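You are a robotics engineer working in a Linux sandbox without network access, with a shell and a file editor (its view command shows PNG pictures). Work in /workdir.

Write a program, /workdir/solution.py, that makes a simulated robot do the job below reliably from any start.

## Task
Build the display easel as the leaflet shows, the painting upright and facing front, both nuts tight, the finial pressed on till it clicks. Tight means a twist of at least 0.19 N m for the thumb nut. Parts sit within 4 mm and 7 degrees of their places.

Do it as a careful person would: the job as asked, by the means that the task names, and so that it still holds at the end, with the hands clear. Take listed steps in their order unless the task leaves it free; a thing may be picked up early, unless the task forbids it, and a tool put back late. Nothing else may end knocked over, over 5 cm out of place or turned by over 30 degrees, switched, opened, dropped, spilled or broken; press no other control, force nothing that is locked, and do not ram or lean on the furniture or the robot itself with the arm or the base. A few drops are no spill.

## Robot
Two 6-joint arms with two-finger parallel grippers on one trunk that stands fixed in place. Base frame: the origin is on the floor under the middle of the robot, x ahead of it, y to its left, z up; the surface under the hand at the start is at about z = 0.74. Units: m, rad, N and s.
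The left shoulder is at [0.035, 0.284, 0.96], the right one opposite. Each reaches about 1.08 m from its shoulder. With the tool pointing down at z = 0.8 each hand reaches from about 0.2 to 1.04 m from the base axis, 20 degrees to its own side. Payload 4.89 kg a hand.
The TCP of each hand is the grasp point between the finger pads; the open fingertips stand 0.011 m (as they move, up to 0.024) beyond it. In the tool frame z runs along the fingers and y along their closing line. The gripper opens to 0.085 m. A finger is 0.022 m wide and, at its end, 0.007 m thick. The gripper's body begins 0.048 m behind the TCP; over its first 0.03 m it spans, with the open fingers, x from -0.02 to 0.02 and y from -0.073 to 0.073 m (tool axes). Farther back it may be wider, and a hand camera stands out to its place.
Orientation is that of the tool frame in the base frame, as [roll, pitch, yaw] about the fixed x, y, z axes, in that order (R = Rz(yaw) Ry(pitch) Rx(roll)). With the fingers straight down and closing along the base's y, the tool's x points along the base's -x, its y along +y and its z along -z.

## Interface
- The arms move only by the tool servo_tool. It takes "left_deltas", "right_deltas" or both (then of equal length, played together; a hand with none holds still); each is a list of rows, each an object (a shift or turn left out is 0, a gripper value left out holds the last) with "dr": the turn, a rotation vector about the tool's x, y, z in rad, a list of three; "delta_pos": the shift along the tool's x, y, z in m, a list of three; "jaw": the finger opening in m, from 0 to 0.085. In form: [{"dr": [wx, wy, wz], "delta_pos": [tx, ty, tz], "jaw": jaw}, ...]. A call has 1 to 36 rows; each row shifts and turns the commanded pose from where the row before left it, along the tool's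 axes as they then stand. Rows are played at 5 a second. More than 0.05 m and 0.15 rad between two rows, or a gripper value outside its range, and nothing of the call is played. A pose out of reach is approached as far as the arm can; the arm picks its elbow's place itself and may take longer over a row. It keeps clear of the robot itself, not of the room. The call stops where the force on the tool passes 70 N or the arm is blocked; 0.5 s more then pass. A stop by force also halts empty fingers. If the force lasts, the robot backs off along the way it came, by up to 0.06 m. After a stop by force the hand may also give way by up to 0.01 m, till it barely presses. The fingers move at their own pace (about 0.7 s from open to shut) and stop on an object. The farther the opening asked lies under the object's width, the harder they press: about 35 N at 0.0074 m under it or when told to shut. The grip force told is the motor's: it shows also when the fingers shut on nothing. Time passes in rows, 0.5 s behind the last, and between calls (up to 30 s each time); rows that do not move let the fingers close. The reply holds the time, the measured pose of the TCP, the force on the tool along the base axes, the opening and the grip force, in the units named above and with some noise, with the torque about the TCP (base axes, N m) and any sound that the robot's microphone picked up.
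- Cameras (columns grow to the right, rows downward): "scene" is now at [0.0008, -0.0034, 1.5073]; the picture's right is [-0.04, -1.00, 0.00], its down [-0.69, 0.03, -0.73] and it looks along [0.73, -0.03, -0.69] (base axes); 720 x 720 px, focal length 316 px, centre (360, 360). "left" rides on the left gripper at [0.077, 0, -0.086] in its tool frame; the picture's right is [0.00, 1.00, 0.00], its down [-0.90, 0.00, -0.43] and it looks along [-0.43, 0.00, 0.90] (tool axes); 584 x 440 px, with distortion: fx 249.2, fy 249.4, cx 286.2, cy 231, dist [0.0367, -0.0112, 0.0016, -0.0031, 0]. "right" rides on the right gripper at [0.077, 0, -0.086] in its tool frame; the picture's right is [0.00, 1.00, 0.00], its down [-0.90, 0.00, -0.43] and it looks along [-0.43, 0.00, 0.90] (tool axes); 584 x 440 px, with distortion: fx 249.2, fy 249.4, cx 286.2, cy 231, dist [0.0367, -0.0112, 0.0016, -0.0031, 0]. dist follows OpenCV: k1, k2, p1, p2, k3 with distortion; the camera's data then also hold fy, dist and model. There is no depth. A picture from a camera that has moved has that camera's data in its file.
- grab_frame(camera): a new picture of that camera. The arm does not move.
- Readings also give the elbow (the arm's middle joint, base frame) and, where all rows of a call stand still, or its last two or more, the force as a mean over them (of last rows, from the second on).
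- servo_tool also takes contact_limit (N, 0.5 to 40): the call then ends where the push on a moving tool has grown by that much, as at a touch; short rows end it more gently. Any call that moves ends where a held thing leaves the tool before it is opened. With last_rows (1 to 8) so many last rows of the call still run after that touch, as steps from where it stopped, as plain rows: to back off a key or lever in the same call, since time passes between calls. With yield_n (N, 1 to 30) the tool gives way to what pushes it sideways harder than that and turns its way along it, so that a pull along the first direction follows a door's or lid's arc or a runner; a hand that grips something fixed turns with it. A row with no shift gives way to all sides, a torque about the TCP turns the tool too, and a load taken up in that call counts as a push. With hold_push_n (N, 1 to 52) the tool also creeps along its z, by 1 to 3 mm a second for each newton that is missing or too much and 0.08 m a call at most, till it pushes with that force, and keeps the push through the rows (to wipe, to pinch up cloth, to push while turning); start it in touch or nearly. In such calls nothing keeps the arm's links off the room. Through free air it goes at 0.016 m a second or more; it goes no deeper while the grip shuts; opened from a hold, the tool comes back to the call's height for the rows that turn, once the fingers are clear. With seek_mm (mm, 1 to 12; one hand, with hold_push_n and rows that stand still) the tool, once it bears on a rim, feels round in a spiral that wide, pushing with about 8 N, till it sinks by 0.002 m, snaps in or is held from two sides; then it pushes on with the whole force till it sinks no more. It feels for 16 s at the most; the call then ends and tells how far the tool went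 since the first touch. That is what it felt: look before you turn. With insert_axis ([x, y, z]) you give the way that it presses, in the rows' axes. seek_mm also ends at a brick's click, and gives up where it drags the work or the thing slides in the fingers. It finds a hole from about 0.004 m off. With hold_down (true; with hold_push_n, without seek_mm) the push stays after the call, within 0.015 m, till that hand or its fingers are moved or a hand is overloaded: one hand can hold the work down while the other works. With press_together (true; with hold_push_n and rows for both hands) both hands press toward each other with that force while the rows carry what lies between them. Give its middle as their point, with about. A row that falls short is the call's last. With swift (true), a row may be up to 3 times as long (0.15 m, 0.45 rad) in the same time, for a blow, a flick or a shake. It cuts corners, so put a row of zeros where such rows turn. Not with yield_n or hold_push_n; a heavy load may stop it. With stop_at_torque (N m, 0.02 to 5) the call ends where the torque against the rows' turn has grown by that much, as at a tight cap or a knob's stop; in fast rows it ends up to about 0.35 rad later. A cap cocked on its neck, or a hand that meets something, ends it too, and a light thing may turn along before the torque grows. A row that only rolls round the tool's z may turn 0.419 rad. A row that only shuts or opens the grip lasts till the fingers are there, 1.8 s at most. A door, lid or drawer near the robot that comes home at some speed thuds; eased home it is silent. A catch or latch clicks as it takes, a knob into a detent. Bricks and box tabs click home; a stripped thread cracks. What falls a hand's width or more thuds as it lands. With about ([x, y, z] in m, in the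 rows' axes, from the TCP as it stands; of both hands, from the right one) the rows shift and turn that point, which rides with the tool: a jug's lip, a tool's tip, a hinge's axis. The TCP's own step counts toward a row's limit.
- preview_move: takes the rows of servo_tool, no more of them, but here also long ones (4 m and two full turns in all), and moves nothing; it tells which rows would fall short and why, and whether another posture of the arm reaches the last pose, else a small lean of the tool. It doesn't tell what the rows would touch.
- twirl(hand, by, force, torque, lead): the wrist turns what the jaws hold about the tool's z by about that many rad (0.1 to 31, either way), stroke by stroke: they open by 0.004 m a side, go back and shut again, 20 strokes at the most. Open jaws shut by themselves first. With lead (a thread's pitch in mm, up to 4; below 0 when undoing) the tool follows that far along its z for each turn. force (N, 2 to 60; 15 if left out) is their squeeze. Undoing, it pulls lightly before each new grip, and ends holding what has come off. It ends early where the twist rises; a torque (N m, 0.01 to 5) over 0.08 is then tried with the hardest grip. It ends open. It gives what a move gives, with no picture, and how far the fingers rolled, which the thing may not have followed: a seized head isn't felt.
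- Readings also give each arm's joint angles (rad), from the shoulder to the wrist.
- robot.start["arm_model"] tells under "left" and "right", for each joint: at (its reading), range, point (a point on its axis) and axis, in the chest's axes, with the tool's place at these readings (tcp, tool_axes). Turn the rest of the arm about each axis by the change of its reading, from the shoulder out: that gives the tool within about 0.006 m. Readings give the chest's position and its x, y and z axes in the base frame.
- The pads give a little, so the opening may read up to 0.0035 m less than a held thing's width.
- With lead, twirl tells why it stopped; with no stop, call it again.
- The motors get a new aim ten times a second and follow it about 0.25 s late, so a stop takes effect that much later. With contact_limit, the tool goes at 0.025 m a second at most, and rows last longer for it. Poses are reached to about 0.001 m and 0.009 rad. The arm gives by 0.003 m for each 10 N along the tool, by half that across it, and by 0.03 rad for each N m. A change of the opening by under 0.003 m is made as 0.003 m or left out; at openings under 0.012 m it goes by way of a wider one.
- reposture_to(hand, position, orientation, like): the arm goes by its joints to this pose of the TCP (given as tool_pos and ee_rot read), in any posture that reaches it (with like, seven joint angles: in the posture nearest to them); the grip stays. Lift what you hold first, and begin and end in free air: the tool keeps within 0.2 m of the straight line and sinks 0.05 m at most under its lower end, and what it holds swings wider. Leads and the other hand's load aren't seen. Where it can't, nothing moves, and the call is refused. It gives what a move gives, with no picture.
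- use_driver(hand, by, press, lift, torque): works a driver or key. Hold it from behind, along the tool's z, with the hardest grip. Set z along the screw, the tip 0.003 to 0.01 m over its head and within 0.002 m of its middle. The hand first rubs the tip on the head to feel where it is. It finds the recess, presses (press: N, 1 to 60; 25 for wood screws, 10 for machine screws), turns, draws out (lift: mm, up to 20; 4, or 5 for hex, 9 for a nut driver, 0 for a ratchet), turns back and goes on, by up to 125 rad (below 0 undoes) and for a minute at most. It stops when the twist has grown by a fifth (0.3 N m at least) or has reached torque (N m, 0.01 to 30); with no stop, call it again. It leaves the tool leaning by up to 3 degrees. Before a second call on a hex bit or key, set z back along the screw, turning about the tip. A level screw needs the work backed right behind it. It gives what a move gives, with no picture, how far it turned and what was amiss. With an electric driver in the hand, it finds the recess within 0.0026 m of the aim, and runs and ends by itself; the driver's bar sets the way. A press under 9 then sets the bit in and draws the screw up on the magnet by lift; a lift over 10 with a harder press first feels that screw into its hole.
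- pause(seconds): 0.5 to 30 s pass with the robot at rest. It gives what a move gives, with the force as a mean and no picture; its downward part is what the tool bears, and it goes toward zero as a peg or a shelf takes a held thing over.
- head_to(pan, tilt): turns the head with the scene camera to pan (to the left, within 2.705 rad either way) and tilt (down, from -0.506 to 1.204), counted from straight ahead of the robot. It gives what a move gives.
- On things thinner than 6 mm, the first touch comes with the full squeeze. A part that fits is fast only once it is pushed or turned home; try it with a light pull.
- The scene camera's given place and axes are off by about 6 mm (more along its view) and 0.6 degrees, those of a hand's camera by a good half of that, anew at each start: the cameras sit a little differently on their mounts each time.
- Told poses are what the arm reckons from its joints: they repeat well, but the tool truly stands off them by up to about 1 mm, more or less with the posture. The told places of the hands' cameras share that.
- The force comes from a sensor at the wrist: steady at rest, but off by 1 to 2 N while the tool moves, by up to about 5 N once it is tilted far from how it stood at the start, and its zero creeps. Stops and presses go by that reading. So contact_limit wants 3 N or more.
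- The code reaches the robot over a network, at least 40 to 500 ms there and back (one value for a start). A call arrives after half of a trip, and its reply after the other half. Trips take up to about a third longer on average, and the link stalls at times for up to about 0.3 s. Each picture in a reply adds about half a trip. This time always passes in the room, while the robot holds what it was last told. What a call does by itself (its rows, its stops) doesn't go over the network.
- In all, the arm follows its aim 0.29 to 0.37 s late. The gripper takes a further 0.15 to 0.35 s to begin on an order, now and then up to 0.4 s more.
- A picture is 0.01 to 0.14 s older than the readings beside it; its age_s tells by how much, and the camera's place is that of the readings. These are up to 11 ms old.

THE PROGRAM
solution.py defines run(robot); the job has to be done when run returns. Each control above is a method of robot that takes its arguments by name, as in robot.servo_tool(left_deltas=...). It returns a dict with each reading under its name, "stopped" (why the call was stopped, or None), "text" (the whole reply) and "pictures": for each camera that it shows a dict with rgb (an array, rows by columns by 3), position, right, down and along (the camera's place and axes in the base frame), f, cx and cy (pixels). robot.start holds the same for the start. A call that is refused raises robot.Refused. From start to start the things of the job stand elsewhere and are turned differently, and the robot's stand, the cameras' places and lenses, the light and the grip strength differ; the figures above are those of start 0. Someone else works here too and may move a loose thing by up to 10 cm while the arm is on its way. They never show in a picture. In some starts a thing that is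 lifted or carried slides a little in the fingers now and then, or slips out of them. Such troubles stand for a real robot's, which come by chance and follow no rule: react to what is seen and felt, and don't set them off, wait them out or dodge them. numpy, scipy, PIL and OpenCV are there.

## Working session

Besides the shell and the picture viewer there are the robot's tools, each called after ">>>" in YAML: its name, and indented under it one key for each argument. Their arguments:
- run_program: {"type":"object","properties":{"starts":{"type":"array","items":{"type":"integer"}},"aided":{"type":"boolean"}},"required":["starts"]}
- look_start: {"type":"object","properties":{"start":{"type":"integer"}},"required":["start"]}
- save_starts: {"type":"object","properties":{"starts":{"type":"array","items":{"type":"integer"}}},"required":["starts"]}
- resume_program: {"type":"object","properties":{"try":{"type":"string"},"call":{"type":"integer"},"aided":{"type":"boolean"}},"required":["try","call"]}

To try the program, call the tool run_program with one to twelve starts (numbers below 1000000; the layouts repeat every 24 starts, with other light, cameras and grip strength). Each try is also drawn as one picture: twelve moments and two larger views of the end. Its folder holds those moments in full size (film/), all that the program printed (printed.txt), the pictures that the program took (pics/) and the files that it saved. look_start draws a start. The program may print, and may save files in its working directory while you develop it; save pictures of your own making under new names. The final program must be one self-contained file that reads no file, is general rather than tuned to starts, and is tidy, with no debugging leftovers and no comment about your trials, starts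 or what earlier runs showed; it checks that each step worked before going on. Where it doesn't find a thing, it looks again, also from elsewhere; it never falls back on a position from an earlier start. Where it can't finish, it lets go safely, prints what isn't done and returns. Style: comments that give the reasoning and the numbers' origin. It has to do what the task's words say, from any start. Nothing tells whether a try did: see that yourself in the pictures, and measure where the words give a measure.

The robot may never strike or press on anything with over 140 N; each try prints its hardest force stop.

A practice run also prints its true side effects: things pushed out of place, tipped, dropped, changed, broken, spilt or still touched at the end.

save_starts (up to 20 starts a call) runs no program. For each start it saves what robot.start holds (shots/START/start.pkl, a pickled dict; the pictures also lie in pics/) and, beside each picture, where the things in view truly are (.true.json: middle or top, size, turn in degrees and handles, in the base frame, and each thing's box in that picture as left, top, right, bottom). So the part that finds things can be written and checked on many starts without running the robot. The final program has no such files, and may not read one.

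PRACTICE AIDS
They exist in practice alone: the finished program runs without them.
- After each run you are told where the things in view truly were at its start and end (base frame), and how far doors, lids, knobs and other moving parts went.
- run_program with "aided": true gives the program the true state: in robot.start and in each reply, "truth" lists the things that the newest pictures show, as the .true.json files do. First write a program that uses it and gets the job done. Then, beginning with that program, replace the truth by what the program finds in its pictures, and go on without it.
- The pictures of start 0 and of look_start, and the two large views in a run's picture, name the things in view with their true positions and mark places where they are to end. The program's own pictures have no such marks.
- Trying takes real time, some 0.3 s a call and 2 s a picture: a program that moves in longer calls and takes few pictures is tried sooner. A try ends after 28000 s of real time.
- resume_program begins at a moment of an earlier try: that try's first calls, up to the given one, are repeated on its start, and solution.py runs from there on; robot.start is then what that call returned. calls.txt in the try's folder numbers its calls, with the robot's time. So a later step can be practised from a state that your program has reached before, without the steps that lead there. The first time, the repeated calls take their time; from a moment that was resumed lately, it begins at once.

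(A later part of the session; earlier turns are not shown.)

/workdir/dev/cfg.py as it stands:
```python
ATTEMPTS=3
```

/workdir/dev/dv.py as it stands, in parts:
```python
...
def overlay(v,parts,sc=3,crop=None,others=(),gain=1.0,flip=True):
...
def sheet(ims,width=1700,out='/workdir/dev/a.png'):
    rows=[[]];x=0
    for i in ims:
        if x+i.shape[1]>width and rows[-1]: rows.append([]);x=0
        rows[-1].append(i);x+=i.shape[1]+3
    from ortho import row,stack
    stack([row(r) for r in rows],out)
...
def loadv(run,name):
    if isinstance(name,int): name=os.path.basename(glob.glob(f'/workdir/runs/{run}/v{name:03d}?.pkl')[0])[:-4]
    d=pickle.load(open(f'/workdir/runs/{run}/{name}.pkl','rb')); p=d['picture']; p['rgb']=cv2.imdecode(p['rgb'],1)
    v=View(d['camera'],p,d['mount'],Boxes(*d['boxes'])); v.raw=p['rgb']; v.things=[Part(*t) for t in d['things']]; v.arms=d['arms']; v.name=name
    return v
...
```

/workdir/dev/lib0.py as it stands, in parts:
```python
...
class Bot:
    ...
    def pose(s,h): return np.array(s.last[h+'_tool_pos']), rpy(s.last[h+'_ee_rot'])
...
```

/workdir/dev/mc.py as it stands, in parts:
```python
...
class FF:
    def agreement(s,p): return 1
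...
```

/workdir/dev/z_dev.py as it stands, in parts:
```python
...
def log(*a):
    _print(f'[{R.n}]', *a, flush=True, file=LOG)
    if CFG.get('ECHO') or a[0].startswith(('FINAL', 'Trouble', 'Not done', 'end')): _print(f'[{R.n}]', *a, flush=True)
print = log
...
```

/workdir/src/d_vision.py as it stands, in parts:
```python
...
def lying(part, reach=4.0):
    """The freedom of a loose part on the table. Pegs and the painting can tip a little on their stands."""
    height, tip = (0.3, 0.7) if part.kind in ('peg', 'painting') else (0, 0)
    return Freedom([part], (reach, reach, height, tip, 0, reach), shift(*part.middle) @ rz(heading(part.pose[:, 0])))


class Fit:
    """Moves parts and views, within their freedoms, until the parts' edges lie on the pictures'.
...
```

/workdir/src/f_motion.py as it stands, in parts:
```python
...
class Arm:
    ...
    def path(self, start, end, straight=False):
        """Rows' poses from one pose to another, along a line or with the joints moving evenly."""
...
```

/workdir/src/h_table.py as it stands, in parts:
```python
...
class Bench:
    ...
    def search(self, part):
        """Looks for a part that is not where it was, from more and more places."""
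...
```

```bash
cd /workdir; ls dev dev/fails runs | head -120; cat dev/mk.sh; cat dev/ed.py; cat dev/dv.py
```

```text
dev:
__pycache__
a.png
b.png
cfg.py
dv.py
ed.py
fails
fit005.pkl
kin0.py
layouts.png
layouts.py
lib0.py
mc.py
mc1.txt
mk.sh
mock.py
mont.py
o1.txt
o2.txt
ortho.py
prof.out
t.py
t1.py
t2.py
t3.py
t4.py
t5.py
t6.py
t7.py
t8.py
z_dev.py

dev/fails:
0_leftpeg_2.pkl
12_leftpeg_1.pkl
12_rightupright_2.pkl
14_mast_0.pkl
19_base_0.pkl
2_leftpeg_0.pkl
3_base_0.pkl
6_leftpeg_1.pkl
7_leftpeg_1.pkl

runs:
002_start1
004_start0
005_start0
006_start0
007_start0
008_start20
009_start0
010_start0
011_start1
011_start10
011_start16
011_start2
011_start3
011_start7
012_start4
012_start6
013_start4
014_start4
015_start4
016_start4
017_start4
018_start4
019_start4
020_start4
021_start4
022_start4
023_start0
023_start1
023_start2
023_start3
023_start5
023_start6
023_start7
023_start8
024_start0
024_start1
024_start10
024_start11
024_start12
024_start13
024_start7
024_start9
#!/bin/bash
# mk.sh [final | 'CFG python']
cd /workdir
if [ "$1" = final ]; then cat src/[a-y]_*.py > solution.py; else echo -e "$1" > dev/cfg.py; cat src/[a-y]_*.py dev/z_dev.py > solution.py; fi
python -m py_compile solution.py && wc -l solution.py
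def edit(p, *pairs):
    s=open(p).read()
    for a,b in pairs:
        if isinstance(a,tuple):
            i=s.index(a[0]); j=s.index(a[1],i) if a[1] else len(s); s=s[:i]+b+s[j:]
        else:
            assert s.count(a)==1,(p,a,s.count(a)); s=s.replace(a,b)
    open(p,'w').write(s)
import sys,glob,pickle,time,os
sys.path.insert(0,'/workdir/dev')
if os.path.exists('/workdir/dev/a.png'): os.remove('/workdir/dev/a.png')
exec(compile(''.join(open(_f).read() for _f in sorted(glob.glob('/workdir/src/[a-y]_*.py'))),'/workdir/solution.py','exec'))
np.set_printoptions(precision=2, suppress=True, linewidth=200)
def rpose(r,h): return frame(Rotation.from_euler('xyz',r[h+'_ee_rot']).as_matrix(),np.array(r[h+'_tool_pos'])*1000)
def oldview(run,name,mounts=None):
    f=glob.glob(f'/workdir/runs/{run}/snap_{name}_*.pkl')[0]; cam=f[:-4].split('_')[-1]
    d=pickle.load(open(f,'rb')); r=d['reply']; B=Boxes()
    if 'left_tool_pos' in r:
        for h in('left','right'): B=B+(finger_boxes(r[h+'_grip_width']*1000)+HAND_BODY).moved(rpose(r,h))
    v=View(cam,d,np.eye(4) if mounts is None else mounts[cam],B); v.reply=r; v.raw=d['rgb']; v.name=name
    return v
KIND={'easel base':'base','easel upright':'upright','easel mast':'mast','ledge peg':'peg','easel ledge':'ledge','lighthouse painting':'painting','canvas clamp':'clamp','easel top rail':'rail','thumb nut':'nut','mast finial':'finial'}
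def truepart(t):
    k=KIND.get(t['name']) or ('holder' if t['size'][:2]==[0.1,0.06] else 'rest' if t['size'][:2]==[0.09,0.032] else None)
    if k is None: return None
    R=rz(t['yaw'])
    if k in('upright','mast') and t['tilt']>45: R=R@rx(-90)
    M=shift(*np.array(t['centre'])*1000)@R@shift(*-SHAPES[k].middle)
    if k=='rest': M[2,3]=740
    return Part(k,M)
def trueparts(s):
    from layouts import things
    return [p for p in map(truepart,things(s%24)) if p]
def overlay(v,parts,sc=3,crop=None,others=(),gain=1.0,flip=True):
    im=v.raw if hasattr(v,'raw') else v.rgb
    im=cv2.resize(np.clip(np.asarray(im,float)[:,:,::-1]*gain,0,255).astype(np.uint8),None,fx=sc,fy=sc,interpolation=cv2.INTER_CUBIC)
    allp=[]
    for p in parts:
        P,W=v.edges_of(p,list(parts)+list(others))
        if len(P)==0: continue
        for a in v.project(P):
            cv2.circle(im,tuple(np.rint(((a+0.5)*sc-0.5)*8).astype(int).tolist()),8,(0,255,0),-1,cv2.LINE_AA,3); allp.append(a)
    if crop is not None:
        if np.isscalar(crop): a=np.array(allp); crop=[*(a.min(0)-crop),*(a.max(0)+crop)] if len(a) else [0,0,999,999]
        x0,y0,x1,y1=[max(0,int(c*sc)) for c in crop]; im=im[y0:y1,x0:x1]
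    if flip and v.camera!='scene': im=im[::-1,::-1]
    return np.ascontiguousarray(im)
def around(v,point,w,h=None):
    c=v.project(np.array(point,float)); h=h or w; return [c[0]-w,c[1]-h,c[0]+w,c[1]+h]
def sheet(ims,width=1700,out='/workdir/dev/a.png'):
    rows=[[]];x=0
    for i in ims:
        if x+i.shape[1]>width and rows[-1]: rows.append([]);x=0
        rows[-1].append(i);x+=i.shape[1]+3
    from ortho import row,stack
    stack([row(r) for r in rows],out)
def err(a,b):
    d=difference(a.pose@shift(*a.shape.middle),b.pose@shift(*b.shape.middle)); return np.r_[b.middle-a.middle,a.pose[:3,:3]@d[3:]]
def why(rig,arm,pose,opening,things):
    j=solve_joints(arm.side,pose)
    if joint_margin(j)<0: return f'reach {j}'
    out=[]
    for nm,B in (('fing',finger_boxes(opening).moved(pose)),('body',HAND_BODY.moved(pose)),('link',link_boxes(arm.side,j))):
        g=[(B.gap(t.boxes),t.kind) for t in things]+[(B.gap(TABLE_BOX),'table')]
        out.append('%s %.0f %s'%(nm,*min(g)))
    return f'm{joint_margin(j):.0f} '+', '.join(out)
def top(things,arms=(),out='/workdir/dev/a.png'):
    im=np.full((800,1500,3),255,np.uint8)
    def dr(B,c):
        for C in B.corners(): cv2.polylines(im,[cv2.convexHull(np.rint(np.c_[750-C[:,1],1250-C[:,0]]).astype(np.int32))],True,c,1)
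    for t in things: dr(t.boxes,(0,0,0))
    for B in arms: dr(B,(0,0,255))
    cv2.imwrite(out,im)
def loadv(run,name):
    if isinstance(name,int): name=os.path.basename(glob.glob(f'/workdir/runs/{run}/v{name:03d}?.pkl')[0])[:-4]
    d=pickle.load(open(f'/workdir/runs/{run}/{name}.pkl','rb')); p=d['picture']; p['rgb']=cv2.imdecode(p['rgb'],1)
    v=View(d['camera'],p,d['mount'],Boxes(*d['boxes'])); v.raw=p['rgb']; v.things=[Part(*t) for t in d['things']]; v.arms=d['arms']; v.name=name
    return v
def loadm(run,n):
    d=pickle.load(open(f'/workdir/runs/{run}/m{n:03d}.pkl','rb')); T=[Part(*t) for t in d['things']]; V=[]
    for name,pose in d['views']:
        v=loadv(run,name); v.pose=pose; V.append(v)
    return V,T,(T[d['held']] if d['held'] is not None else None)
def label(im,t):
    cv2.putText(im,str(t),(4,18),cv2.FONT_HERSHEY_SIMPLEX,0.6,(255,255,255),2); return im
def showm(run,ns,sc=1.0,w=None,gain=1.0,width=1760,pt=None):
    ims=[]
    for n in ns:
        V,T,H=loadm(run,n)
        for v in V: ims.append(label(overlay(v,T,sc,None if w is None else around(v,H.pose[:3,3] if pt is None else pt,w),gain=gain),f'{n} {v.name}'))
    sheet(ims,width)
def showv(run,ns,sc=1.0,w=None,gain=1.0,width=1760,pt=None,ov=False):
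    ims=[]
    for n in ns:
        v=loadv(run,n); ims.append(label(overlay(v,v.things if ov else [],sc,None if w is None else around(v,pt,w),gain=gain),v.name))
    sheet(ims,width)
def loads(run,name):
    from mock import Mock
    d=pickle.load(open(f'/workdir/runs/{run}/s_{name}.pkl','rb')); b=Builder(Mock(0))
    T = b.rig.things = [Part(*t) for t in d['things']]
    b.bench.loose = [T[i] for i in d['loose']]; b.built = {k: T[i] for k, i in d['built'].items()}
    b.base = None if d['base'] is None else T[d['base']]; b.site = d['site']; b.bench.free = d['free']; b.rig.mounts = d['mounts']
    for a in b.rig.arms: a.pose=a.home
    return b
def report(b):
    for st in STEPS:
        if st.name in b.built: print(st.name,difference(b.base.pose@st.seat,b.built[st.name].pose))
def loadstate(run,name,view=None):
    """checkpoint, with things and arms as in a later view"""
    b=loads(run,name)
    if view is not None:
        v=loadv(run,view); T=b.rig.things
        for t in v.things:
            c=min([u for u in T if u.kind==t.kind and not getattr(u,'_s',0)],key=lambda u:norm(u.middle-t.middle)); c.pose=t.pose; c._s=1
        for a,(P,o,h) in zip(b.rig.arms,v.arms): a.pose=P; a.opening=o; b.rig.robot.P[a.side]=P
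    return b
def explain(b,p,n=6):
    from collections import Counter
    gs=list(grasps_at(b.rig.arms,p.kind,p.pose)); ar=b.rig.obstacles([p]); ok=[g for g in gs if has_room(g,p.kind,g.picking(p.pose),ar)]
    print(p.kind,p.middle,'heading',heading(p.pose[:,0]).round(),'reach',len(gs),'room',len(ok))
    T=[t for t in b.rig.things if t is not p]
    for g in sorted(gs,key=lambda g:-min(g.arm.clearance(t,g.hold.opening,ar) for t in g.picking(p.pose)))[:n]:
        print('  ',g.arm.side,[h is g.hold for h in HOLDS[p.kind]].index(True),g.tool(p.pose)[:3,2],[why(b.rig,g.arm,t,g.hold.opening,T) for t in g.picking(p.pose)[:2]])
    return ok
```

```bash
cd /workdir; cat dev/z_dev.py 2>/dev/null || ls dev/*.py; cat dev/mock.py; cat dev/mc.py
```

```text
# ======================= DEV HOOKS =======================
import json, pickle, os, sys, time, functools
np.set_printoptions(precision=1, suppress=True, linewidth=200)
CFG = {}
exec(open('/workdir/dev/cfg.py').read(), CFG)
class Stop(Exception): pass
class Counting:
    def __init__(s, robot, n): s.r, s.n, s.last, s.t, s.truth, s.start, s.Refused, s.reply = robot, n, n, robot.start['time_s'], robot.start.get('truth'), robot.start, robot.Refused, robot.start
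    def __getattr__(s, name):
        f = getattr(s.r, name)
        def call(**k):
            s.n += 1; r = f(**k)
            if 'left_tool_pos' in r and name == 'servo_tool' and 'deltas' in str(list(k)) and [x for v in k.values() if isinstance(v, list) for x in v if abs(x.get('dr', [0, 0, 0])[2] - 0.0175) < 1e-4 and len(v) == 3]: log(' twist', r['left_ft_torque'], r['right_ft_torque'])
            if 'left_tool_pos' in r: s.last = s.n; s.t = r['time_s']; s.reply = r
            if r.get('truth'): s.truth = r['truth']
            snd = [l for l in r['text'].split('\n') if 'sound' in l.lower() or 'heard' in l.lower()]
            if snd: log('SOUND', snd)
            if name not in ('servo_tool', 'grab_frame', 'pause'): log(name, {a: b for a, b in r.items() if not a.startswith(('left_', 'right_', 'chest', 'head', 'text', 'truth', 'pictures', 'time')) and 'joints allow' not in a})
            elif r.get('stopped') and 'as was asked' not in r['stopped']: log('STOP', r['stopped'][:110])
            return r
        return call
R = None
_print = print; LOG = open('log.txt', 'w')
def log(*a):
    _print(f'[{R.n}]', *a, flush=True, file=LOG)
    if CFG.get('ECHO') or a[0].startswith(('FINAL', 'Trouble', 'Not done', 'end')): _print(f'[{R.n}]', *a, flush=True)
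print = log
KIND={'easel base':'base','easel upright':'upright','easel mast':'mast','ledge peg':'peg','easel ledge':'ledge','lighthouse painting':'painting','canvas clamp':'clamp','easel top rail':'rail','thumb nut':'nut','mast finial':'finial'}
def terr(p):
    c = [t for t in R.truth or [] if KIND.get(t['name']) == p.kind]
    if not c: return ''
    t = min(c, key=lambda t: norm(np.array(t['centre']) * 1000 - p.middle))
    return f"e{np.round(p.middle - np.array(t['centre']) * 1000).astype(int).tolist()}".replace(' ', '')
_view = Rig.view
def view(self, camera, picture=None):
    picture = picture or self.robot.grab_frame(camera=camera)['pictures'][camera]
    v = _view(self, camera, picture); v.n = R.n; v.raw = np.asarray(picture['rgb'])
    pickle.dump(dict(camera=camera, picture={k: (cv2.imencode('.png', v.raw)[1] if k == 'rgb' else x) for k, x in picture.items()}, mount=self.mounts[camera], boxes=(v.robot_boxes.poses, v.robot_boxes.halves),
        things=[(t.kind, t.pose) for t in self.things], arms=[(a.pose, a.opening, a.part and self.things.index(a.part)) for a in self.arms]), open(f'v{R.n:03d}{camera[0]}.pkl', 'wb'))
    return v
Rig.view = view
_measure = Builder.measure
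def measure(self, views, arm=None, *a, **k):
    before = arm and arm.in_hand; b0 = self.base.pose
    fit = _measure(self, views, arm, *a, **k)
    pickle.dump(dict(views=[(f'v{v.n:03d}{v.camera[0]}', v.pose) for v in views], things=[(t.kind, t.pose) for t in self.rig.things], held=arm and self.rig.things.index(arm.part)), open(f'm{R.n:03d}.pkl', 'wb'))
    if CFG.get('VERBOSE', 1):
        p = arm.part if arm else list(self.built.values())[-1] if self.built else self.base
        log(' meas', p.kind, f'{fit.agreement(p):.2f}', terr(p), 'hand', difference(before, arm.in_hand) if arm else '', 'base', difference(b0, self.base.pose)[[0, 1, 5]], f'{fit.agreement(self.base):.2f}')
    return fit
Builder.measure = measure
_push = Builder.push
def push(self, arm, goal, *a, **k):
    f0 = arm.force; r = _push(self, arm, goal, *a, **k)
    if CFG.get('VERBOSE', 1): log(' push', f'short {r:.1f}', 'dF', arm.force - f0)
    return r
Builder.push = push
_pick = Bench.pick
def pick(self, part, grasp):
    T = grasp.tool(part.pose); p0 = part.middle
    log('pick', part.kind, grasp.arm.side, [h is grasp.hold for h in HOLDS[part.kind]].index(True), p0.round(), 'z', T[:3, 2], f'lean {grasp.lean}' if grasp.lean else '', f't={R.t:.0f}')
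    _pick(self, part, grasp)
    if CFG.get('VERBOSE', 1): log(' held', f'{grasp.arm.opening:.1f}')
Bench.pick = pick
_still = Bench.still_there
def still_there(self, part, view, reach):
    t = Part(part.kind, part.pose); a = Fit([view], [t], [lying(t, reach)], [x for x in self.rig.things if x is not part]).agreement(t); d = t.middle - part.middle
    r = _still(self, part, view, reach)
    if not r or CFG.get('VERBOSE', 1) > 1 or a < 0.5 or view.filled(t) < 0.95 and part.kind != 'painting': log(' look', r, f'{a:.2f} fill {view.filled(t):.2f}', d)
    return r
Bench.still_there = still_there
_steady = Rig.steady_force
def steady_force(self, arm):
    r = _steady(self, arm); log(' steady', r); return r
Rig.steady_force = steady_force
_check = Builder.check
def check(self, step, views):
    try: return _check(self, step, views)
    finally:
        if step.name in self.built:
            p = self.built[step.name]; log(' check', step.name, difference(self.base.pose @ step.seat, p.pose), 'fill', np.round([v.filled(p) for v in views], 2).tolist())
Builder.check = check
def final(b):
    R.grab_frame(camera='scene')
    T = [t for t in R.truth or [] if t['name'] in KIND]
    json.dump(R.truth, open('truth_end.json', 'w'))
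    B = [t for t in T if t['name'] == 'easel base']
    if not B: return
    P = shift(*np.array(B[0]['centre'][:2]) * 1000, TABLE) @ rz(B[0]['yaw']); out = []
    for st in STEPS:
        m = apply(st.seat, SHAPES[st.kind].middle); c = [(apply(inv(P), np.array(t['centre']) * 1000) - m, t) for t in T if KIND[t['name']] == st.kind]
        if c and st.name in b.built:
            d, t = min(c, key=lambda c: norm(c[0]))
            out.append(f"{st.name}{d.round().astype(int).tolist()}t{t['tilt']:.0f}".replace(' ', '') + ('' if st.kind in ROUND_KINDS else f"y{(t['yaw'] - B[0]['yaw'] + 90) % 180 - 90:.0f}"))
    log('FINAL', ' '.join(out))
def save(b, name):
    T = b.rig.things
    pickle.dump(dict(call=R.last, things=[(t.kind, t.pose) for t in T], loose=[T.index(p) for p in b.bench.loose], built={k: T.index(p) for k, p in b.built.items()}, base=b.base and T.index(b.base),
        site=b.site, free=b.bench.free, mounts=b.rig.mounts, extra={k: v for k, v in vars(b).items() if k not in ('rig', 'bench', 'base', 'site', 'built')}), open(f's_{name}.pkl', 'wb'))
    log('== done', name, 'call', R.last, f't={R.t:.0f}')
def load(b, d):
    T = b.rig.things = [Part(*t) for t in d['things']]
    b.bench.loose = [T[i] for i in d['loose']]; b.built = {k: T[i] for k, i in d['built'].items()}
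    b.base = None if d['base'] is None else T[d['base']]; b.site = d['site']; b.bench.free = d['free']; b.rig.mounts = d['mounts']; vars(b).update(d.get('extra', {}))
_attempt = Builder.attempt
SKIP = [None]; BB = []
def attempt(self, action, *a):
    name = (a[0].name if a else action.__name__).replace(' ', '')
    if SKIP[0]:
        if SKIP[0] == name: SKIP[0] = None
        return
    _attempt(self, action, *a)
    if name == 'survey' and R.start.get('truth'):
        log('survey', [(p.kind, terr(p)) for p in self.bench.loose if terr(p) and max(map(abs, eval(terr(p)[1:]))) > 2])
    save(self, name)
    if name == CFG.get('STOP'): log({st.name: difference(self.base.pose @ st.seat, self.built[st.name].pose).round(1).tolist() for st in STEPS if st.name in self.built})
    if name == CFG.get('STOP'): raise Stop
Builder.attempt = attempt
_init = Builder.__init__
def init(self, robot):
    _init(self, robot); BB.append(self)
    if CFG.get('RESUME'):
        load(self, pickle.load(open('/workdir/runs/%s/s_%s.pkl' % CFG['RESUME'], 'rb'))); SKIP[0] = CFG['RESUME'][1]
Builder.__init__ = init
ATTEMPTS = CFG.get('ATTEMPTS', ATTEMPTS)
if CFG.get('PATCH'): exec(CFG['PATCH'])
_run = run
def run(robot):
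    global R
    R = Counting(robot, pickle.load(open('/workdir/runs/%s/s_%s.pkl' % CFG['RESUME'], 'rb'))['call'] if CFG.get('RESUME') else 0)
    t = time.process_time()
    try: _run(R)
    except Stop: pass
    if R.start.get('truth'): final(BB[0])
    log(f'end t={R.t:.0f} cpu={time.process_time() - t:.0f}')
from dv import *
import warnings; warnings.filterwarnings("ignore")
class Mock:
    class Refused(Exception): pass
    def __init__(s,seed):
        s.start=pickle.load(open(f'/workdir/shots/{seed}/start.pkl','rb')); s.P={h:rpose(s.start,h) for h in('left','right')}; s.w={'left':85.,'right':85.}; s.t=0; s.width=None
    def reply(s):
        r={'stopped':None}
        for h in s.P:
            r[h+'_tool_pos']=s.P[h][:3,3]/1000; r[h+'_ee_rot']=Rotation.from_matrix(s.P[h][:3,:3]).as_euler('xyz'); r[h+'_grip_width']=s.w[h]/1000; r[h+'_wrist_force']=r[h+'_mean force']=r[h+'_ft_torque']=np.zeros(3)
        return r
    def servo_tool(s,left_deltas=(),right_deltas=(),**k):
        for h,rows in(('left',left_deltas),('right',right_deltas)):
            for r in rows:
                d=np.r_[np.array(r.get('delta_pos',[0,0,0]))*1000,np.degrees(r.get('dr',[0,0,0]))]
                assert norm(d[:3])<=50 and norm(d[3:])<=8.59,d
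                s.P[h]=s.P[h]@twist(d); s.t+=0.2
                if 'jaw' in r: s.w[h]=r['jaw']*1000 or s.width
        s.t+=0.7
        return s.reply()
    def pause(s,**k): return s.reply()
    def twirl(s,**k): return s.reply()
def true_scene(seed):
    P=[p for p in trueparts(seed) if p.kind not in('holder','rest')]
    pa=[p for p in P if p.kind=='painting'][0]; pg=[p for p in P if p.kind=='peg']; m=(pg[0].pose+pg[1].pose)/2
    for p in P:
        if p.kind not in STAND_OF: p.pose[2,3]+=TABLE-p.boxes.corners()[...,2].min()
    F=[Part('holder',shift(*pa.pose[:2,3],740)@rz(heading(pa.pose[:,0]))),Part('rest',shift(*(m@shift(y=-22))[:2,3],740)@rz(heading(m[:,0])))]
    return P,F
def main(seed):
  if 1:
    t=time.time(); R=Mock(seed); b=Builder(R); P,F=true_scene(seed); b.rig.things=P+F; b.bench.loose=list(P); b.bench.free=(GRID_X>600)&(abs(GRID_Y)<600)
    log=[]
    class FF:
        def agreement(s,p): return 1
    b.rig.view=lambda c,picture=None: 1; b.bench.still_there=lambda p,v,r: True; import dv; dv.Fit=lambda *a,**k: FF(); b.measure=lambda *a,**k: FF()
    pick=b.bench.pick
    def pk(part,g):
        R.width=g.hold.width; T=g.tool(part.pose); tilt=np.degrees(np.arcsin(T[2,0]*-1))
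        log.append(f"{part.kind[:3]}{'' if b.base else '*'}:{g.arm.side[0]}{[h is g.hold for h in HOLDS[part.kind]].index(True)},{heading(T[:,1])-90:.0f},{tilt:.0f}"+(f',l{g.lean}' if g.lean else '')); pick(part,g)
    b.bench.pick=pk
    pin=b.put_in_nut; b.put_in_nut=lambda st,arm: (b.rig.park(b.rig.other(arm)),True)[1]; b.tighten=b.press_home=b.check=b.bench.right_way_round=lambda *a: True
    aim=b.rig.aim
    def am(arm,pt,az,el,*a):
        v=aim(arm,pt,az,el,*a); c=apply(arm.pose,CAMERA_IN_TOOL[:3,3]); d=pt-c; e=(heading(d)-az,np.degrees(np.arcsin(-d[2]/norm(d)))-el,norm(d)-200)
        if v is None: log.append('NOAIM')
        elif abs(e[0])+abs(e[1])+e[2]/3>25: log.append('(%.0f,%.0f,%.0f)'%e)
        return v
    b.rig.aim=am
    try:
        list(b.bench.look_round(b.rig.arms,LOOKOUTS[:3]))
        b.place_base(); b.rig.park(*b.rig.arms); b.fetch_outliers()
        for st in STEPS:
            if st.kind=='finial': b.snug_pegs()
            b.install(st)
    except Trouble as e: log.append('!!!! '+str(e))
    print(seed,b.site[:2,3],' '.join(log),f'sim {R.t:.0f} cpu {time.time()-t:.0f}',flush=True)
    return b
if __name__=='__main__':
  for seed in map(int,sys.argv[1:]): main(seed)
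# displacement Monte Carlo: shift the part about to be used and see whether a plan remains
from mock import *
import dv, copy
def make(seed,rng):
    R=Mock(seed); b=Builder(R); P,F=true_scene(seed)
    for p in P: p.pose=shift(*rng.normal(0,1,2),0)@shift(*p.middle)@rz(rng.normal(0,1))@shift(*-p.middle)@p.pose
    b.rig.things=P+F+[Part('leaflet',shift(1150,0,740)@rz(-90))]; b.bench.loose=list(P); b.bench.free=(GRID_X>600)&(abs(GRID_Y)<600)
    return b
class FF:
    def agreement(s,p): return 1
dv.Fit=lambda *a,**k: FF(); Rig.view=lambda s,c,picture=None:1; Bench.still_there=Bench.right_way_round=lambda *a:True; Builder.measure=lambda *a,**k: FF()
Builder.tighten=Builder.press_home=Builder.check=lambda *a:True; Builder.put_in_nut=lambda s,st,arm:(s.rig.park(s.rig.other(arm)),True)[1]
_pick=Bench.pick
def pk(s,part,g): s.rig.robot.width=g.hold.width; _pick(s,part,g)
Bench.pick=pk
def clone(b):
    st=b.rig.robot.start; memo={id(st):st}
    for sh in SHAPES.values(): memo[id(sh)]=sh
    for hs in HOLDS.values():
        for h in hs: memo[id(h)]=h
    return copy.deepcopy(b,memo)
def displace(b,kind,rng):
    p=rng.choice(b.bench.of_kind(kind)); others=boxes_of(t for t in b.rig.things if t is not p)
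    for _ in range(100):
        a=rng.uniform(0,360); q=Part(kind,shift(*rz(a)[:3,0]*rng.uniform(50,100))@p.pose)
        if kind=='peg': q.pose=resting('peg',RESTS['peg'][1],*q.middle[:2],heading(q.pose[:,0]))
        if q.boxes.gap(others)>8 and b.bench.free[covered([q],5)].all() and q.middle[0]<1080: p.pose=q.pose; return p
def tryit(b,seed,name,kind,f,rng,K):
    for k in range(K):
        c=clone(b); p=displace(c,kind,rng)
        if p is None: continue
        if kind in('upright','peg','nut') and name!='base':
            pass
        snap=pickle.dumps((name,[(t.kind,t.pose) for t in c.rig.things],[c.rig.things.index(x) for x in c.bench.loose],{n:c.rig.things.index(x) for n,x in c.built.items()},c.site,c.rig.things.index(p))); m=p.middle; h=heading(p.pose[:,0]); t=time.time()
        try: f(c); print('ok',seed,name,f'{time.time()-t:.0f}',flush=True)
        except Trouble as e:
            print('FAIL',seed,name,k,m.round(),round(h),e,f'{time.time()-t:.0f}s',flush=True); open(f'/workdir/dev/fails/{seed}_{name.replace(" ","")}_{k}.pkl','wb').write(snap)
def restore(f):
    name,T,loose,built,site,ip=pickle.load(open(f'/workdir/dev/fails/{f}.pkl','rb')); b=make(0,np.random.default_rng(0)); T=b.rig.things=[Part(*t) for t in T]; b.bench.loose=[T[i] for i in loose]; b.built={k:T[i] for k,i in built.items()}; b.site=site
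    if name!='base': b.base=[t for t in T if t.kind=='base'][0]
    for a in b.rig.arms: a.pose=b.rig.robot.P[a.side]=a.home
    return b,T[ip],name
if __name__=='__main__':
  os.makedirs('/workdir/dev/fails',exist_ok=True); K=int(sys.argv[1])
  for seed in map(int,sys.argv[2:]):
    rng=np.random.default_rng(seed); b=make(seed,rng)
    try:
        b.rig.park(*b.rig.arms)
        tryit(b,seed,'base','base',lambda c:c.place_base(),rng,K)
        b.place_base(); b.fetch_outliers()
        for st in STEPS:
            if st.name in('mast','right upright','left peg','ledge','clamp','rail','right nut','finial'): tryit(b,seed,st.name,st.kind,lambda c:c.install(st),rng,K)
            if st.kind=='finial': b.snug_pegs()
            b.install(st)
    except Trouble as e: print('FAIL plain',seed,e,flush=True)
```

```bash
cd /workdir; for r in runs/023_* runs/024_*; do f=$r/log.txt; [ -f $f ] || f=$r/printed.txt; echo "== $r"; grep -n -i -B2 -A3 "left the tool" $f | cut -c1-200; done; echo; grep -h -A1 "pick " runs/02[34]_*/log.txt runs/023_*/printed.txt 2>/dev/null | head -5
```

```text
== runs/023_start0
== runs/023_start1
== runs/023_start2
9-[54]  look True 0.31 fill 1.00 [-0.  -0.2  0. ]
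10-[56]  held 20.0
11:[57] STOP stopped in row 7 (left hand): the held thing left the tool; the commanded pose is now the measured one
12-[57] Trouble: the upright is not where it should be
13-[66] pick upright left 0 [909.  93. 747.] z [ 0.2  0.  -1. ]  t=162
14-[73]  look True 0.32 fill 1.00 [0.3 0.  0. ]
== runs/023_start3
== runs/023_start5
== runs/023_start6
6-[35] == done fetch_outliers call 35 t=119
7-[35] pick upright left 0 [845. 201. 747.] z [-0.2 -0.  -1. ]  t=119
8:[44] STOP stopped in row 2 (left hand): the held thing left the tool; the commanded pose is now the measured one
9-[44] Trouble: the upright is not where it should be
10-[53] pick upright left 0 [846. 202. 747.] z [-0.2 -0.  -1. ]  t=159
11-[62]  held 20.2
== runs/023_start7
== runs/023_start8
== runs/024_start0
== runs/024_start1
45-[191]  held 19.9
46-[192] SOUND ['heard: thud']
47:[192] STOP stopped in row 10 (left hand): the held thing left the tool; the commanded pose is now the measured one
48-[192] Trouble: the upright is not where it should be
49-[201] pick upright left 0 [782. 241. 747.] z [-0.2  0.  -1. ]  t=391
50-[210]  held 19.9
== runs/024_start10
== runs/024_start11
== runs/024_start12
== runs/024_start13
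== runs/024_start7
32-[140]  held 20.0
33-[141] SOUND ['heard: thud, thud']
34:[141] STOP stopped in row 19 (left hand): the held thing left the tool; the commanded pose is now the measured one
35-[141] Trouble: the upright is not where it should be
36-[150] Trouble: no way to move the upright
37-[150] Trouble: no way to move the upright
== runs/024_start9

[14] pick base left 0 [780. -29. 756.] z [ 0.6  0.1 -0.8]  t=34
[23]  held 42.8
--
[35] pick nut left 3 [736. 354. 747.] z [ 0.  0. -1.]  t=114
[44]  held 25.8
```

```bash
cd /workdir; python - <<'E'
import glob,re,collections
W=collections.defaultdict(list)
for r in sorted(glob.glob('runs/02[34]_*')):
    import os
    f=r+'/log.txt' if os.path.exists(r+'/log.txt') else r+'/printed.txt'
    k=None
    for l in open(f):
        m=re.search(r'\] pick (\w+) (\w+) (\d+)',l)
        if m: k=(m[1],m[3])
        m=re.search(r'held ([\d.]+)',l)
        if m and k: W[k].append(float(m[1]))
for k in sorted(W): print(k,sorted(W[k]))
E
cat runs/024_start10/log.txt | head -60 | cut -c1-220
```

```text
('base', '0') [42.7, 42.7, 42.7, 42.8, 42.8, 42.8, 42.8, 42.8, 42.8, 42.8, 42.8, 42.8, 42.8, 42.8, 42.9, 42.9]
('clamp', '0') [51.8, 52.0, 52.0, 52.0, 52.0, 52.0, 52.0, 52.0, 52.1, 52.1, 52.1]
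('clamp', '1') [42.0, 42.2]
('clamp', '2') [51.9, 52.1]
('finial', '2') [24.8, 24.8, 24.8]
('finial', '3') [24.3, 24.4, 24.8, 24.8, 24.8, 24.8, 24.8]
('ledge', '0') [6.3, 6.5]
('ledge', '1') [6.4, 6.4, 6.4, 6.4, 6.4, 6.4, 6.5, 6.5, 6.5, 6.5, 6.5]
('mast', '0') [19.9, 19.9, 19.9, 20.0, 20.0, 20.0, 20.0, 20.0, 20.0, 20.0, 20.0, 20.1, 20.1, 20.1, 20.2]
('nut', '0') [24.1, 24.1, 25.5, 25.5, 25.5, 25.8, 26.0, 26.0]
('nut', '3') [23.9, 23.9, 24.0, 24.0, 24.1, 24.1, 25.2, 25.5, 25.5, 25.6, 25.6, 25.6, 25.6, 25.7, 25.8, 25.8, 25.9, 26.0, 26.0, 26.0, 26.0, 26.0, 26.0]
('painting', '0') [12.0, 12.0, 12.0, 12.0]
('painting', '1') [11.5, 11.5, 11.6, 11.6, 11.6, 12.0, 12.0, 12.1]
('peg', '0') [15.5, 15.5, 15.5, 15.5, 15.5, 15.5, 15.5, 15.5, 15.6, 15.6, 15.6, 15.6, 15.6, 15.6, 15.6, 15.6, 15.6, 15.6, 15.6, 15.6, 15.6, 15.7, 15.7, 16.0, 18.5]
('rail', '0') [30.0, 30.1]
('rail', '1') [29.9, 29.9, 30.0, 30.0, 30.0, 30.0, 30.0, 30.0, 30.0, 30.1]
('upright', '0') [19.9, 19.9, 19.9, 19.9, 19.9, 19.9, 19.9, 19.9, 19.9, 19.9, 19.9, 20.0, 20.0, 20.0, 20.0, 20.0, 20.0, 20.0, 20.0, 20.0, 20.0, 20.0, 20.0, 20.0, 20.0, 20.0, 20.0, 20.0, 20.0, 20.0, 20.0, 20.0, 20.0, 20.0, 20.1, 20.1, 20.1, 20.1, 20.1, 20.1, 20.1, 20.2, 20.2]
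[14] survey []
[14] == done survey call 14 t=33
[14] pick clamp right 0 [666.  -3. 752.] z [ 0.2  0.1 -1. ]  t=33
[23]  held 52.0
[27] pick base left 0 [841. -24. 756.] z [ 0.6 -0.  -0.8]  t=84
[37]  held 42.8
[48] Trouble: the base is not where it should be
[62] Trouble: the base is not where it should be
[76] == done place_base call 76 t=209
[76] pick upright left 0 [886. 156. 747.] z [ 0. -0. -1.]  t=209
[85]  held 20.0
[89] == done fetch_outliers call 89 t=234
[89] pick upright left 0 [783. 296. 747.] z [-0.2  0.  -1. ]  t=234
[98]  held 20.0
[105]  meas upright 0.64 e[0,0,1] hand [-1.2 -0.5  0.  -0.2  0.2  0. ] base [-0.3 -0.3  0. ] 0.60
[111]  meas upright 0.66 e[1,1,1] hand [ 0.5  0.5 -0.2  0.  -0.2  0. ] base [-0.2 -0.2  0. ] 0.64
[117]  meas upright 0.68 e[1,0,1] hand [-0.1  0.1 -0.1 -0.   0.   0. ] base [ 0.1 -0.1  0. ] 0.65
[118]  push short 2.7 dF [-1.1  0.3  4.8]
[122]  meas upright 0.64 e[1,0,0] hand  base [ 0.2  0.1 -0. ] 0.64
[122]  check left upright [ 0.   0.4  0.2  0.1 -0.1 -0. ] fill [1.0, 1.0]
[124] == done leftupright call 124 t=291
[124] pick mast left 0 [867. 344. 747.] z [-0.2 -0.  -1. ]  t=291
[126]  look True 0.47 fill 1.00 [-0.4  0.1  0. ]
[133]  held 20.0
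[140]  meas mast 0.72 e[0,0,1] hand [ 0.3  0.3  1.  -0.  -0.2 -0.4] base [-0.1  0.   0. ] 0.61
[146]  meas mast 0.63 e[0,1,1] hand [-0.   0.4  0.   0.   0.   0. ] base [-0.2 -0.  -0. ] 0.62
[147]  push short 3.7 dF [-0.3  0.5  1.4]
[151]  meas mast 0.65 e[0,0,2] hand  base [ 0.2 -0.2  0. ] 0.63
[151]  check mast [ 0.2  0.1  1.7 -0.  -0.1 -0.1] fill [1.0, 1.0]
[153] == done mast call 153 t=346
[153] pick upright left 0 [890. 225. 747.] z [ 0.  0. -1.]  t=346
[162]  held 20.0
[166] pick upright left 0 [740. 275. 747.] z [-0.2 -0.  -1. ]  t=368
[175]  held 20.0
[182]  meas upright 0.67 e[1,0,1] hand [-0.5  0.2  0.7 -0.1  0.1 -0.2] base [-0.   0.6 -0.1] 0.58
[188]  meas upright 0.68 e[1,0,0] hand [ 0.   0.1 -0.6 -0.1 -0.  -0. ] base [-0.1 -0.1  0. ] 0.58
[194]  meas upright 0.68 e[0,0,1] hand [-0.1 -0.4  0.  -0.1  0.   0.1] base [-0.  0. -0.] 0.58
[195]  push short 2.6 dF [-1.2 -0.3  5.4]
[199]  meas upright 0.61 e[0,0,0] hand  base [ 0.3 -0.1  0.1] 0.67
[199]  check right upright [-0.1 -0.3  0.2 -0.2  0.1  0.4] fill [1.0, 1.0]
[201] == done rightupright call 201 t=430
[201] pick peg right 0 [ 903. -340.  751.] z [ 0.5 -0.  -0.9]  t=430
[203]  look True 0.49 fill 1.00 [1.5 0.2 0. ]
[205]  look True 0.38 fill 1.00 [ 0.4 -0.1  0.1]
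[208]  look True 0.39 fill 1.00 [1.  0.2 0.1]
[210]  held 16.0
[214]  meas peg 0.67 e[0,0,0] hand [ 0.5 -0.7  1.5  0.3 -0.1 -0.2] base [ 0.2 -0.2  0. ] 0.64
[220]  meas peg 0.56 e[0,0,0] hand [ 0.1  0.5 -0.5 -0.  -0.1  0. ] base [-0.3 -0.1 -0.1] 0.62
[226]  meas peg 0.59 e[1,0,0] hand [ 0.1  0.3 -0.1  0.2 -0.  -0.1] base [0.1 0.2 0. ] 0.64
[232]  meas peg 0.52 e[0,0,0] hand [-0.1 -0.4  0.3 -0.3  0.   0.1] base [ 0.3  0.1 -0. ] 0.62
[238]  meas peg 0.54 e[0,0,0] hand [ 0.1  0.  -0.1  0.1 -0.   0. ] base [-0.1  0.   0. ] 0.63
[239]  steady [-0.1  0.1  0.3]
[240]  push short 0.1 dF [0.3 0.4 0.3]
[241]  steady [-0.   0.5  0.7]
[242]  push short -0.2 dF [ 0.  -0.3 -0.2]
[246]  meas peg 0.58 e[0,0,0] hand  base [0.6 0.9 0.5] 0.64
[246]  check right peg [-0.4 -0.1 -0.6  3.   0.2 -0.6] fill [1.0, 1.0]
[248] == done rightpeg call 248 t=492
[248] pick peg right 0 [ 906. -292.  751.] z [ 0.5 -0.  -0.9]  t=492
[250]  look True 0.44 fill 1.00 [-1.9  0.1 -0. ]
```

```bash
cd /workdir/dev; export OMP_NUM_THREADS=1 OPENBLAS_NUM_THREADS=1; ls ../runs/024_start10/v0[3-7]*; cat > t.py <<'E'
from dv import *
import warnings; warnings.filterwarnings("ignore")
run='024_start10'
fs=sorted(glob.glob(f'/workdir/runs/{run}/v0[4-7]*.pkl'))
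ims=[]
for pair in ((44,46),(58,60),(72,74)):
    try: V=[loadv(run,n) for n in pair]
    except Exception as e: print(e); continue
    T=V[0].things; base=[t for t in T if t.kind=='base'][0]
    f=Fit(V,[base],[lying(base,3)],T); print(pair,f.agreement(base),f.support.mean(),base.pose[:3,3])
    ims+=[overlay(v,[base],1.4,others=T) for v in V]
sheet(ims)
E
python t.py
```

```text
../runs/024_start10/v030l.pkl
../runs/024_start10/v032l.pkl
../runs/024_start10/v035l.pkl
../runs/024_start10/v044l.pkl
../runs/024_start10/v046r.pkl
../runs/024_start10/v050l.pkl
../runs/024_start10/v052l.pkl
../runs/024_start10/v054l.pkl
../runs/024_start10/v056s.pkl
../runs/024_start10/v058l.pkl
../runs/024_start10/v060r.pkl
../runs/024_start10/v064l.pkl
../runs/024_start10/v066l.pkl
../runs/024_start10/v068l.pkl
../runs/024_start10/v070s.pkl
../runs/024_start10/v072l.pkl
../runs/024_start10/v074r.pkl
../runs/024_start10/v078l.pkl
(44, 46) 0.3852304250811565 0.5524107638479839 [711.25  20.32 740.  ]
(58, 60) 0.3834600040552825 0.548293629875061 [711.21  20.28 740.  ]
(72, 74) 0.4229204606145187 0.5623951737686204 [711.11  19.58 740.  ]
```

View /workdir/dev/a.png

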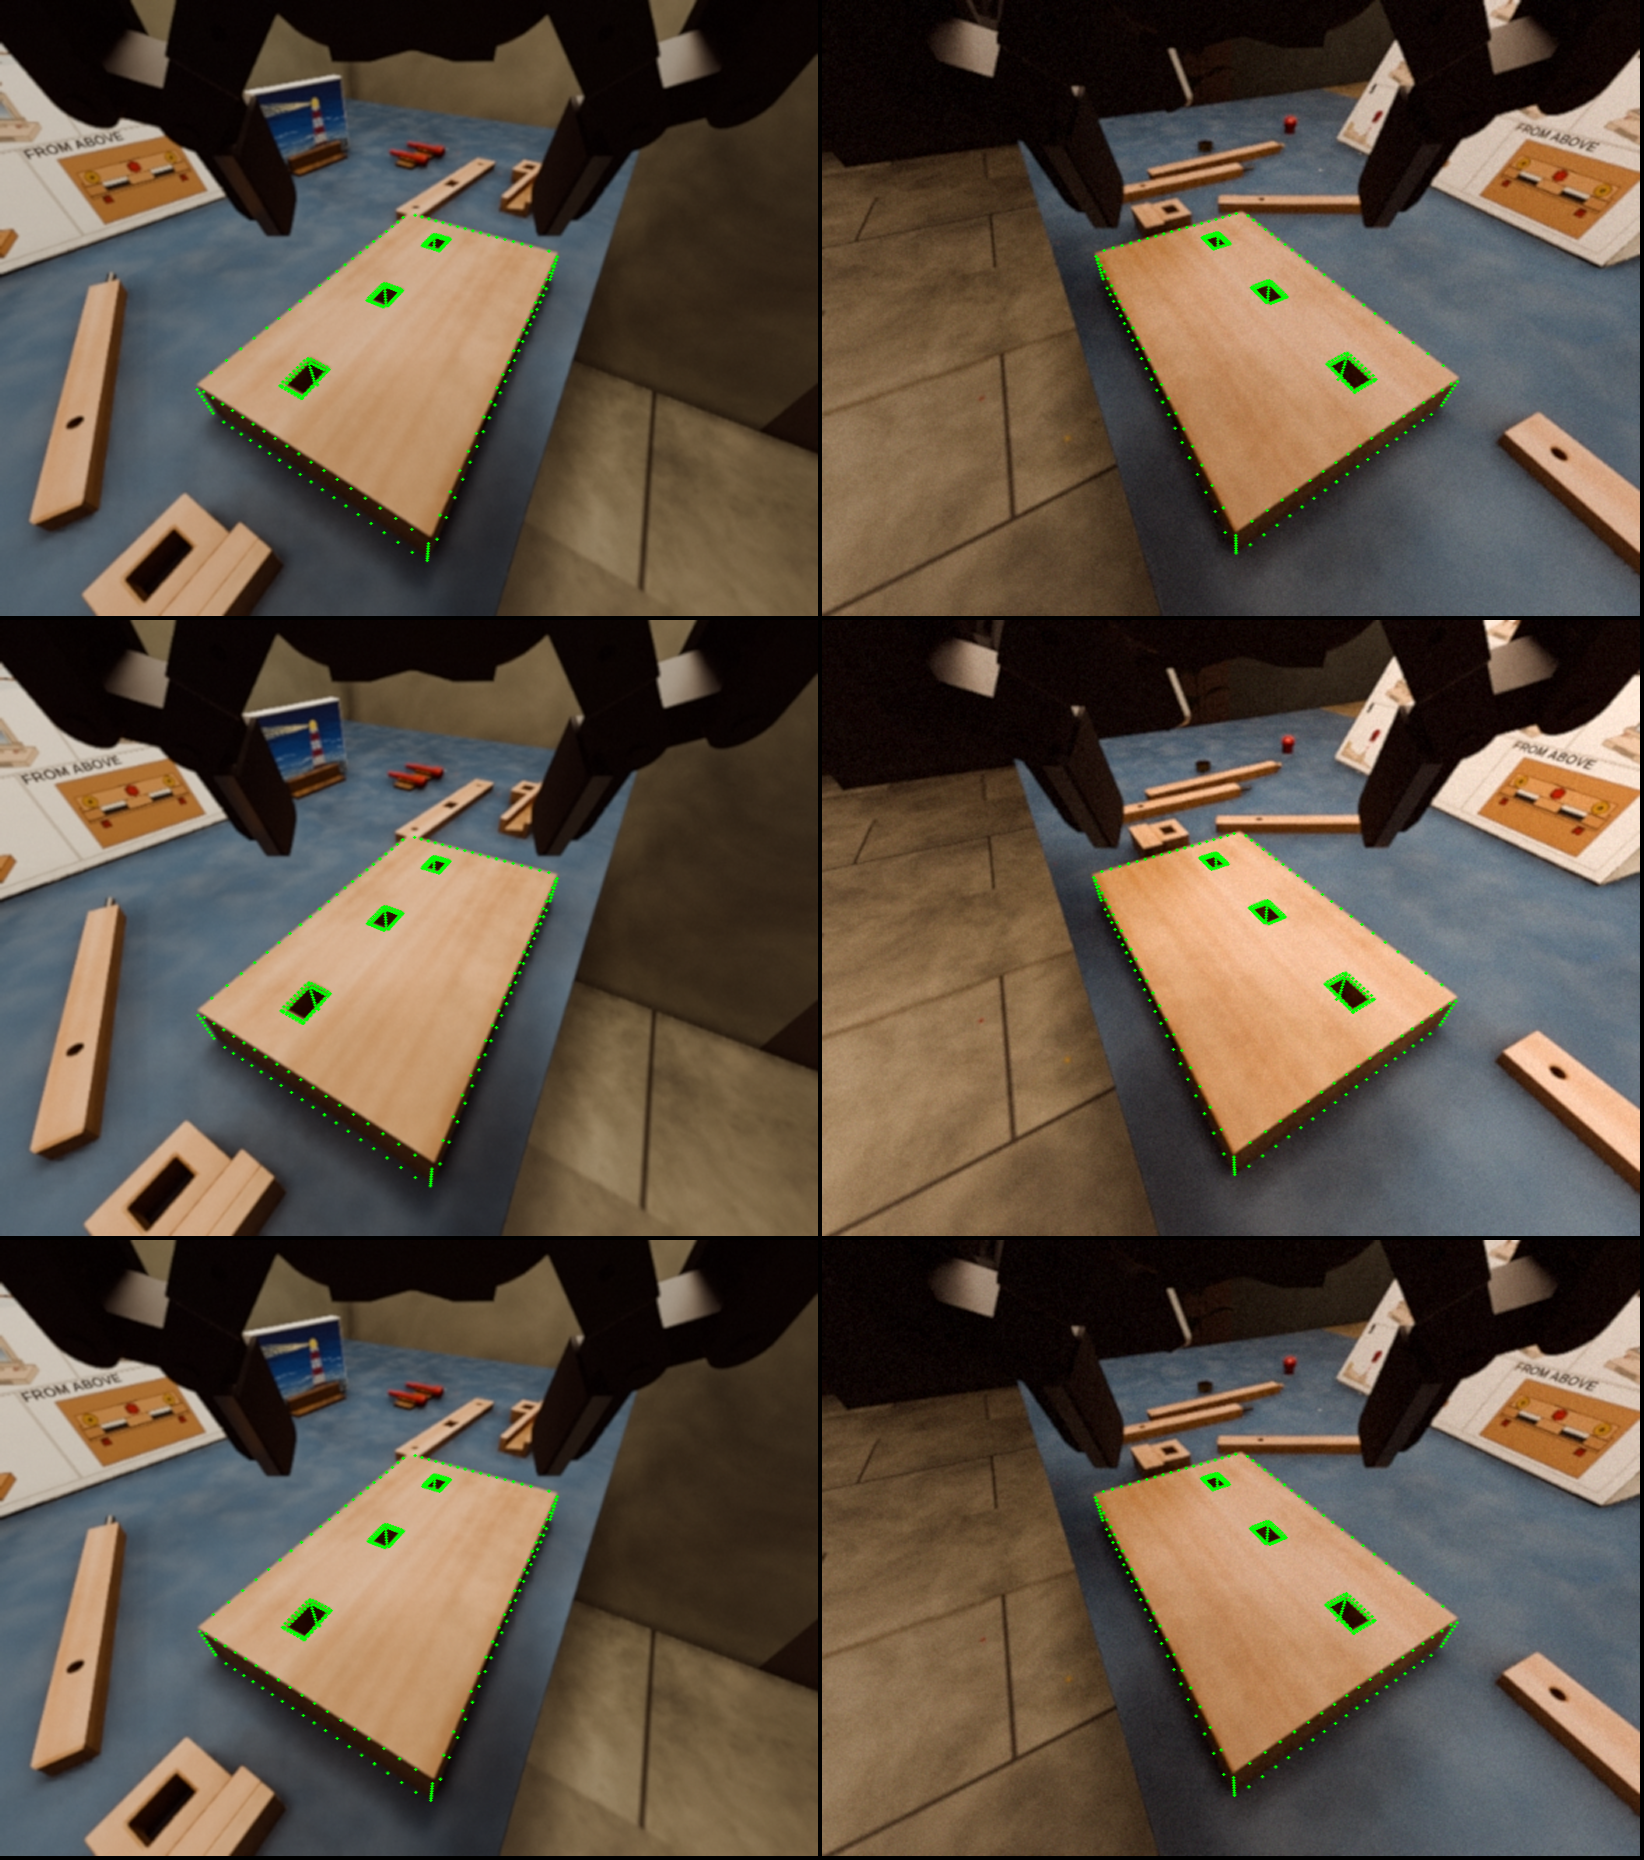

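```bash
cd /workdir; ls runs/024_start9 | grep -v pkl; ls runs/024_start9/film | head -3; ls runs/024_start9/pics | tail -4; cat runs/024_start9/printed.txt | cut -c1-600; tail -3 runs/024_start9/calls.txt | cut -c1-300
```

```text
calls.txt
film
film.png
log.txt
pics
printed.txt
solution.py
truth_end.json
00_0s.png
01_72s.png
02_113s.png
760_right.json
760_right.png
763_scene.json
763_scene.png
[710] FINAL leftupright[-1,-1,0]t0y0 mast[0,-1,0]t1y0 rightupright[-1,0,0]t0y-1 rightpeg[-1,-1,-2]t94y-2 leftpeg[0,0,-2]t94y0 ledge[-1,0,-1]t3y0 painting[0,-2,1]t84y0 clamp[0,-2,2]t2y0 rail[0,-2,-1]t0y0 leftnut[-1,-1,-1]t0 rightnut[-1,0,-1]t0 finial[0,-3,-1]t1
[710] end t=1368 cpu=101
708 1362.4 s servo_tool
709 1368.2 s servo_tool
710 1368.3 s grab_frame
```

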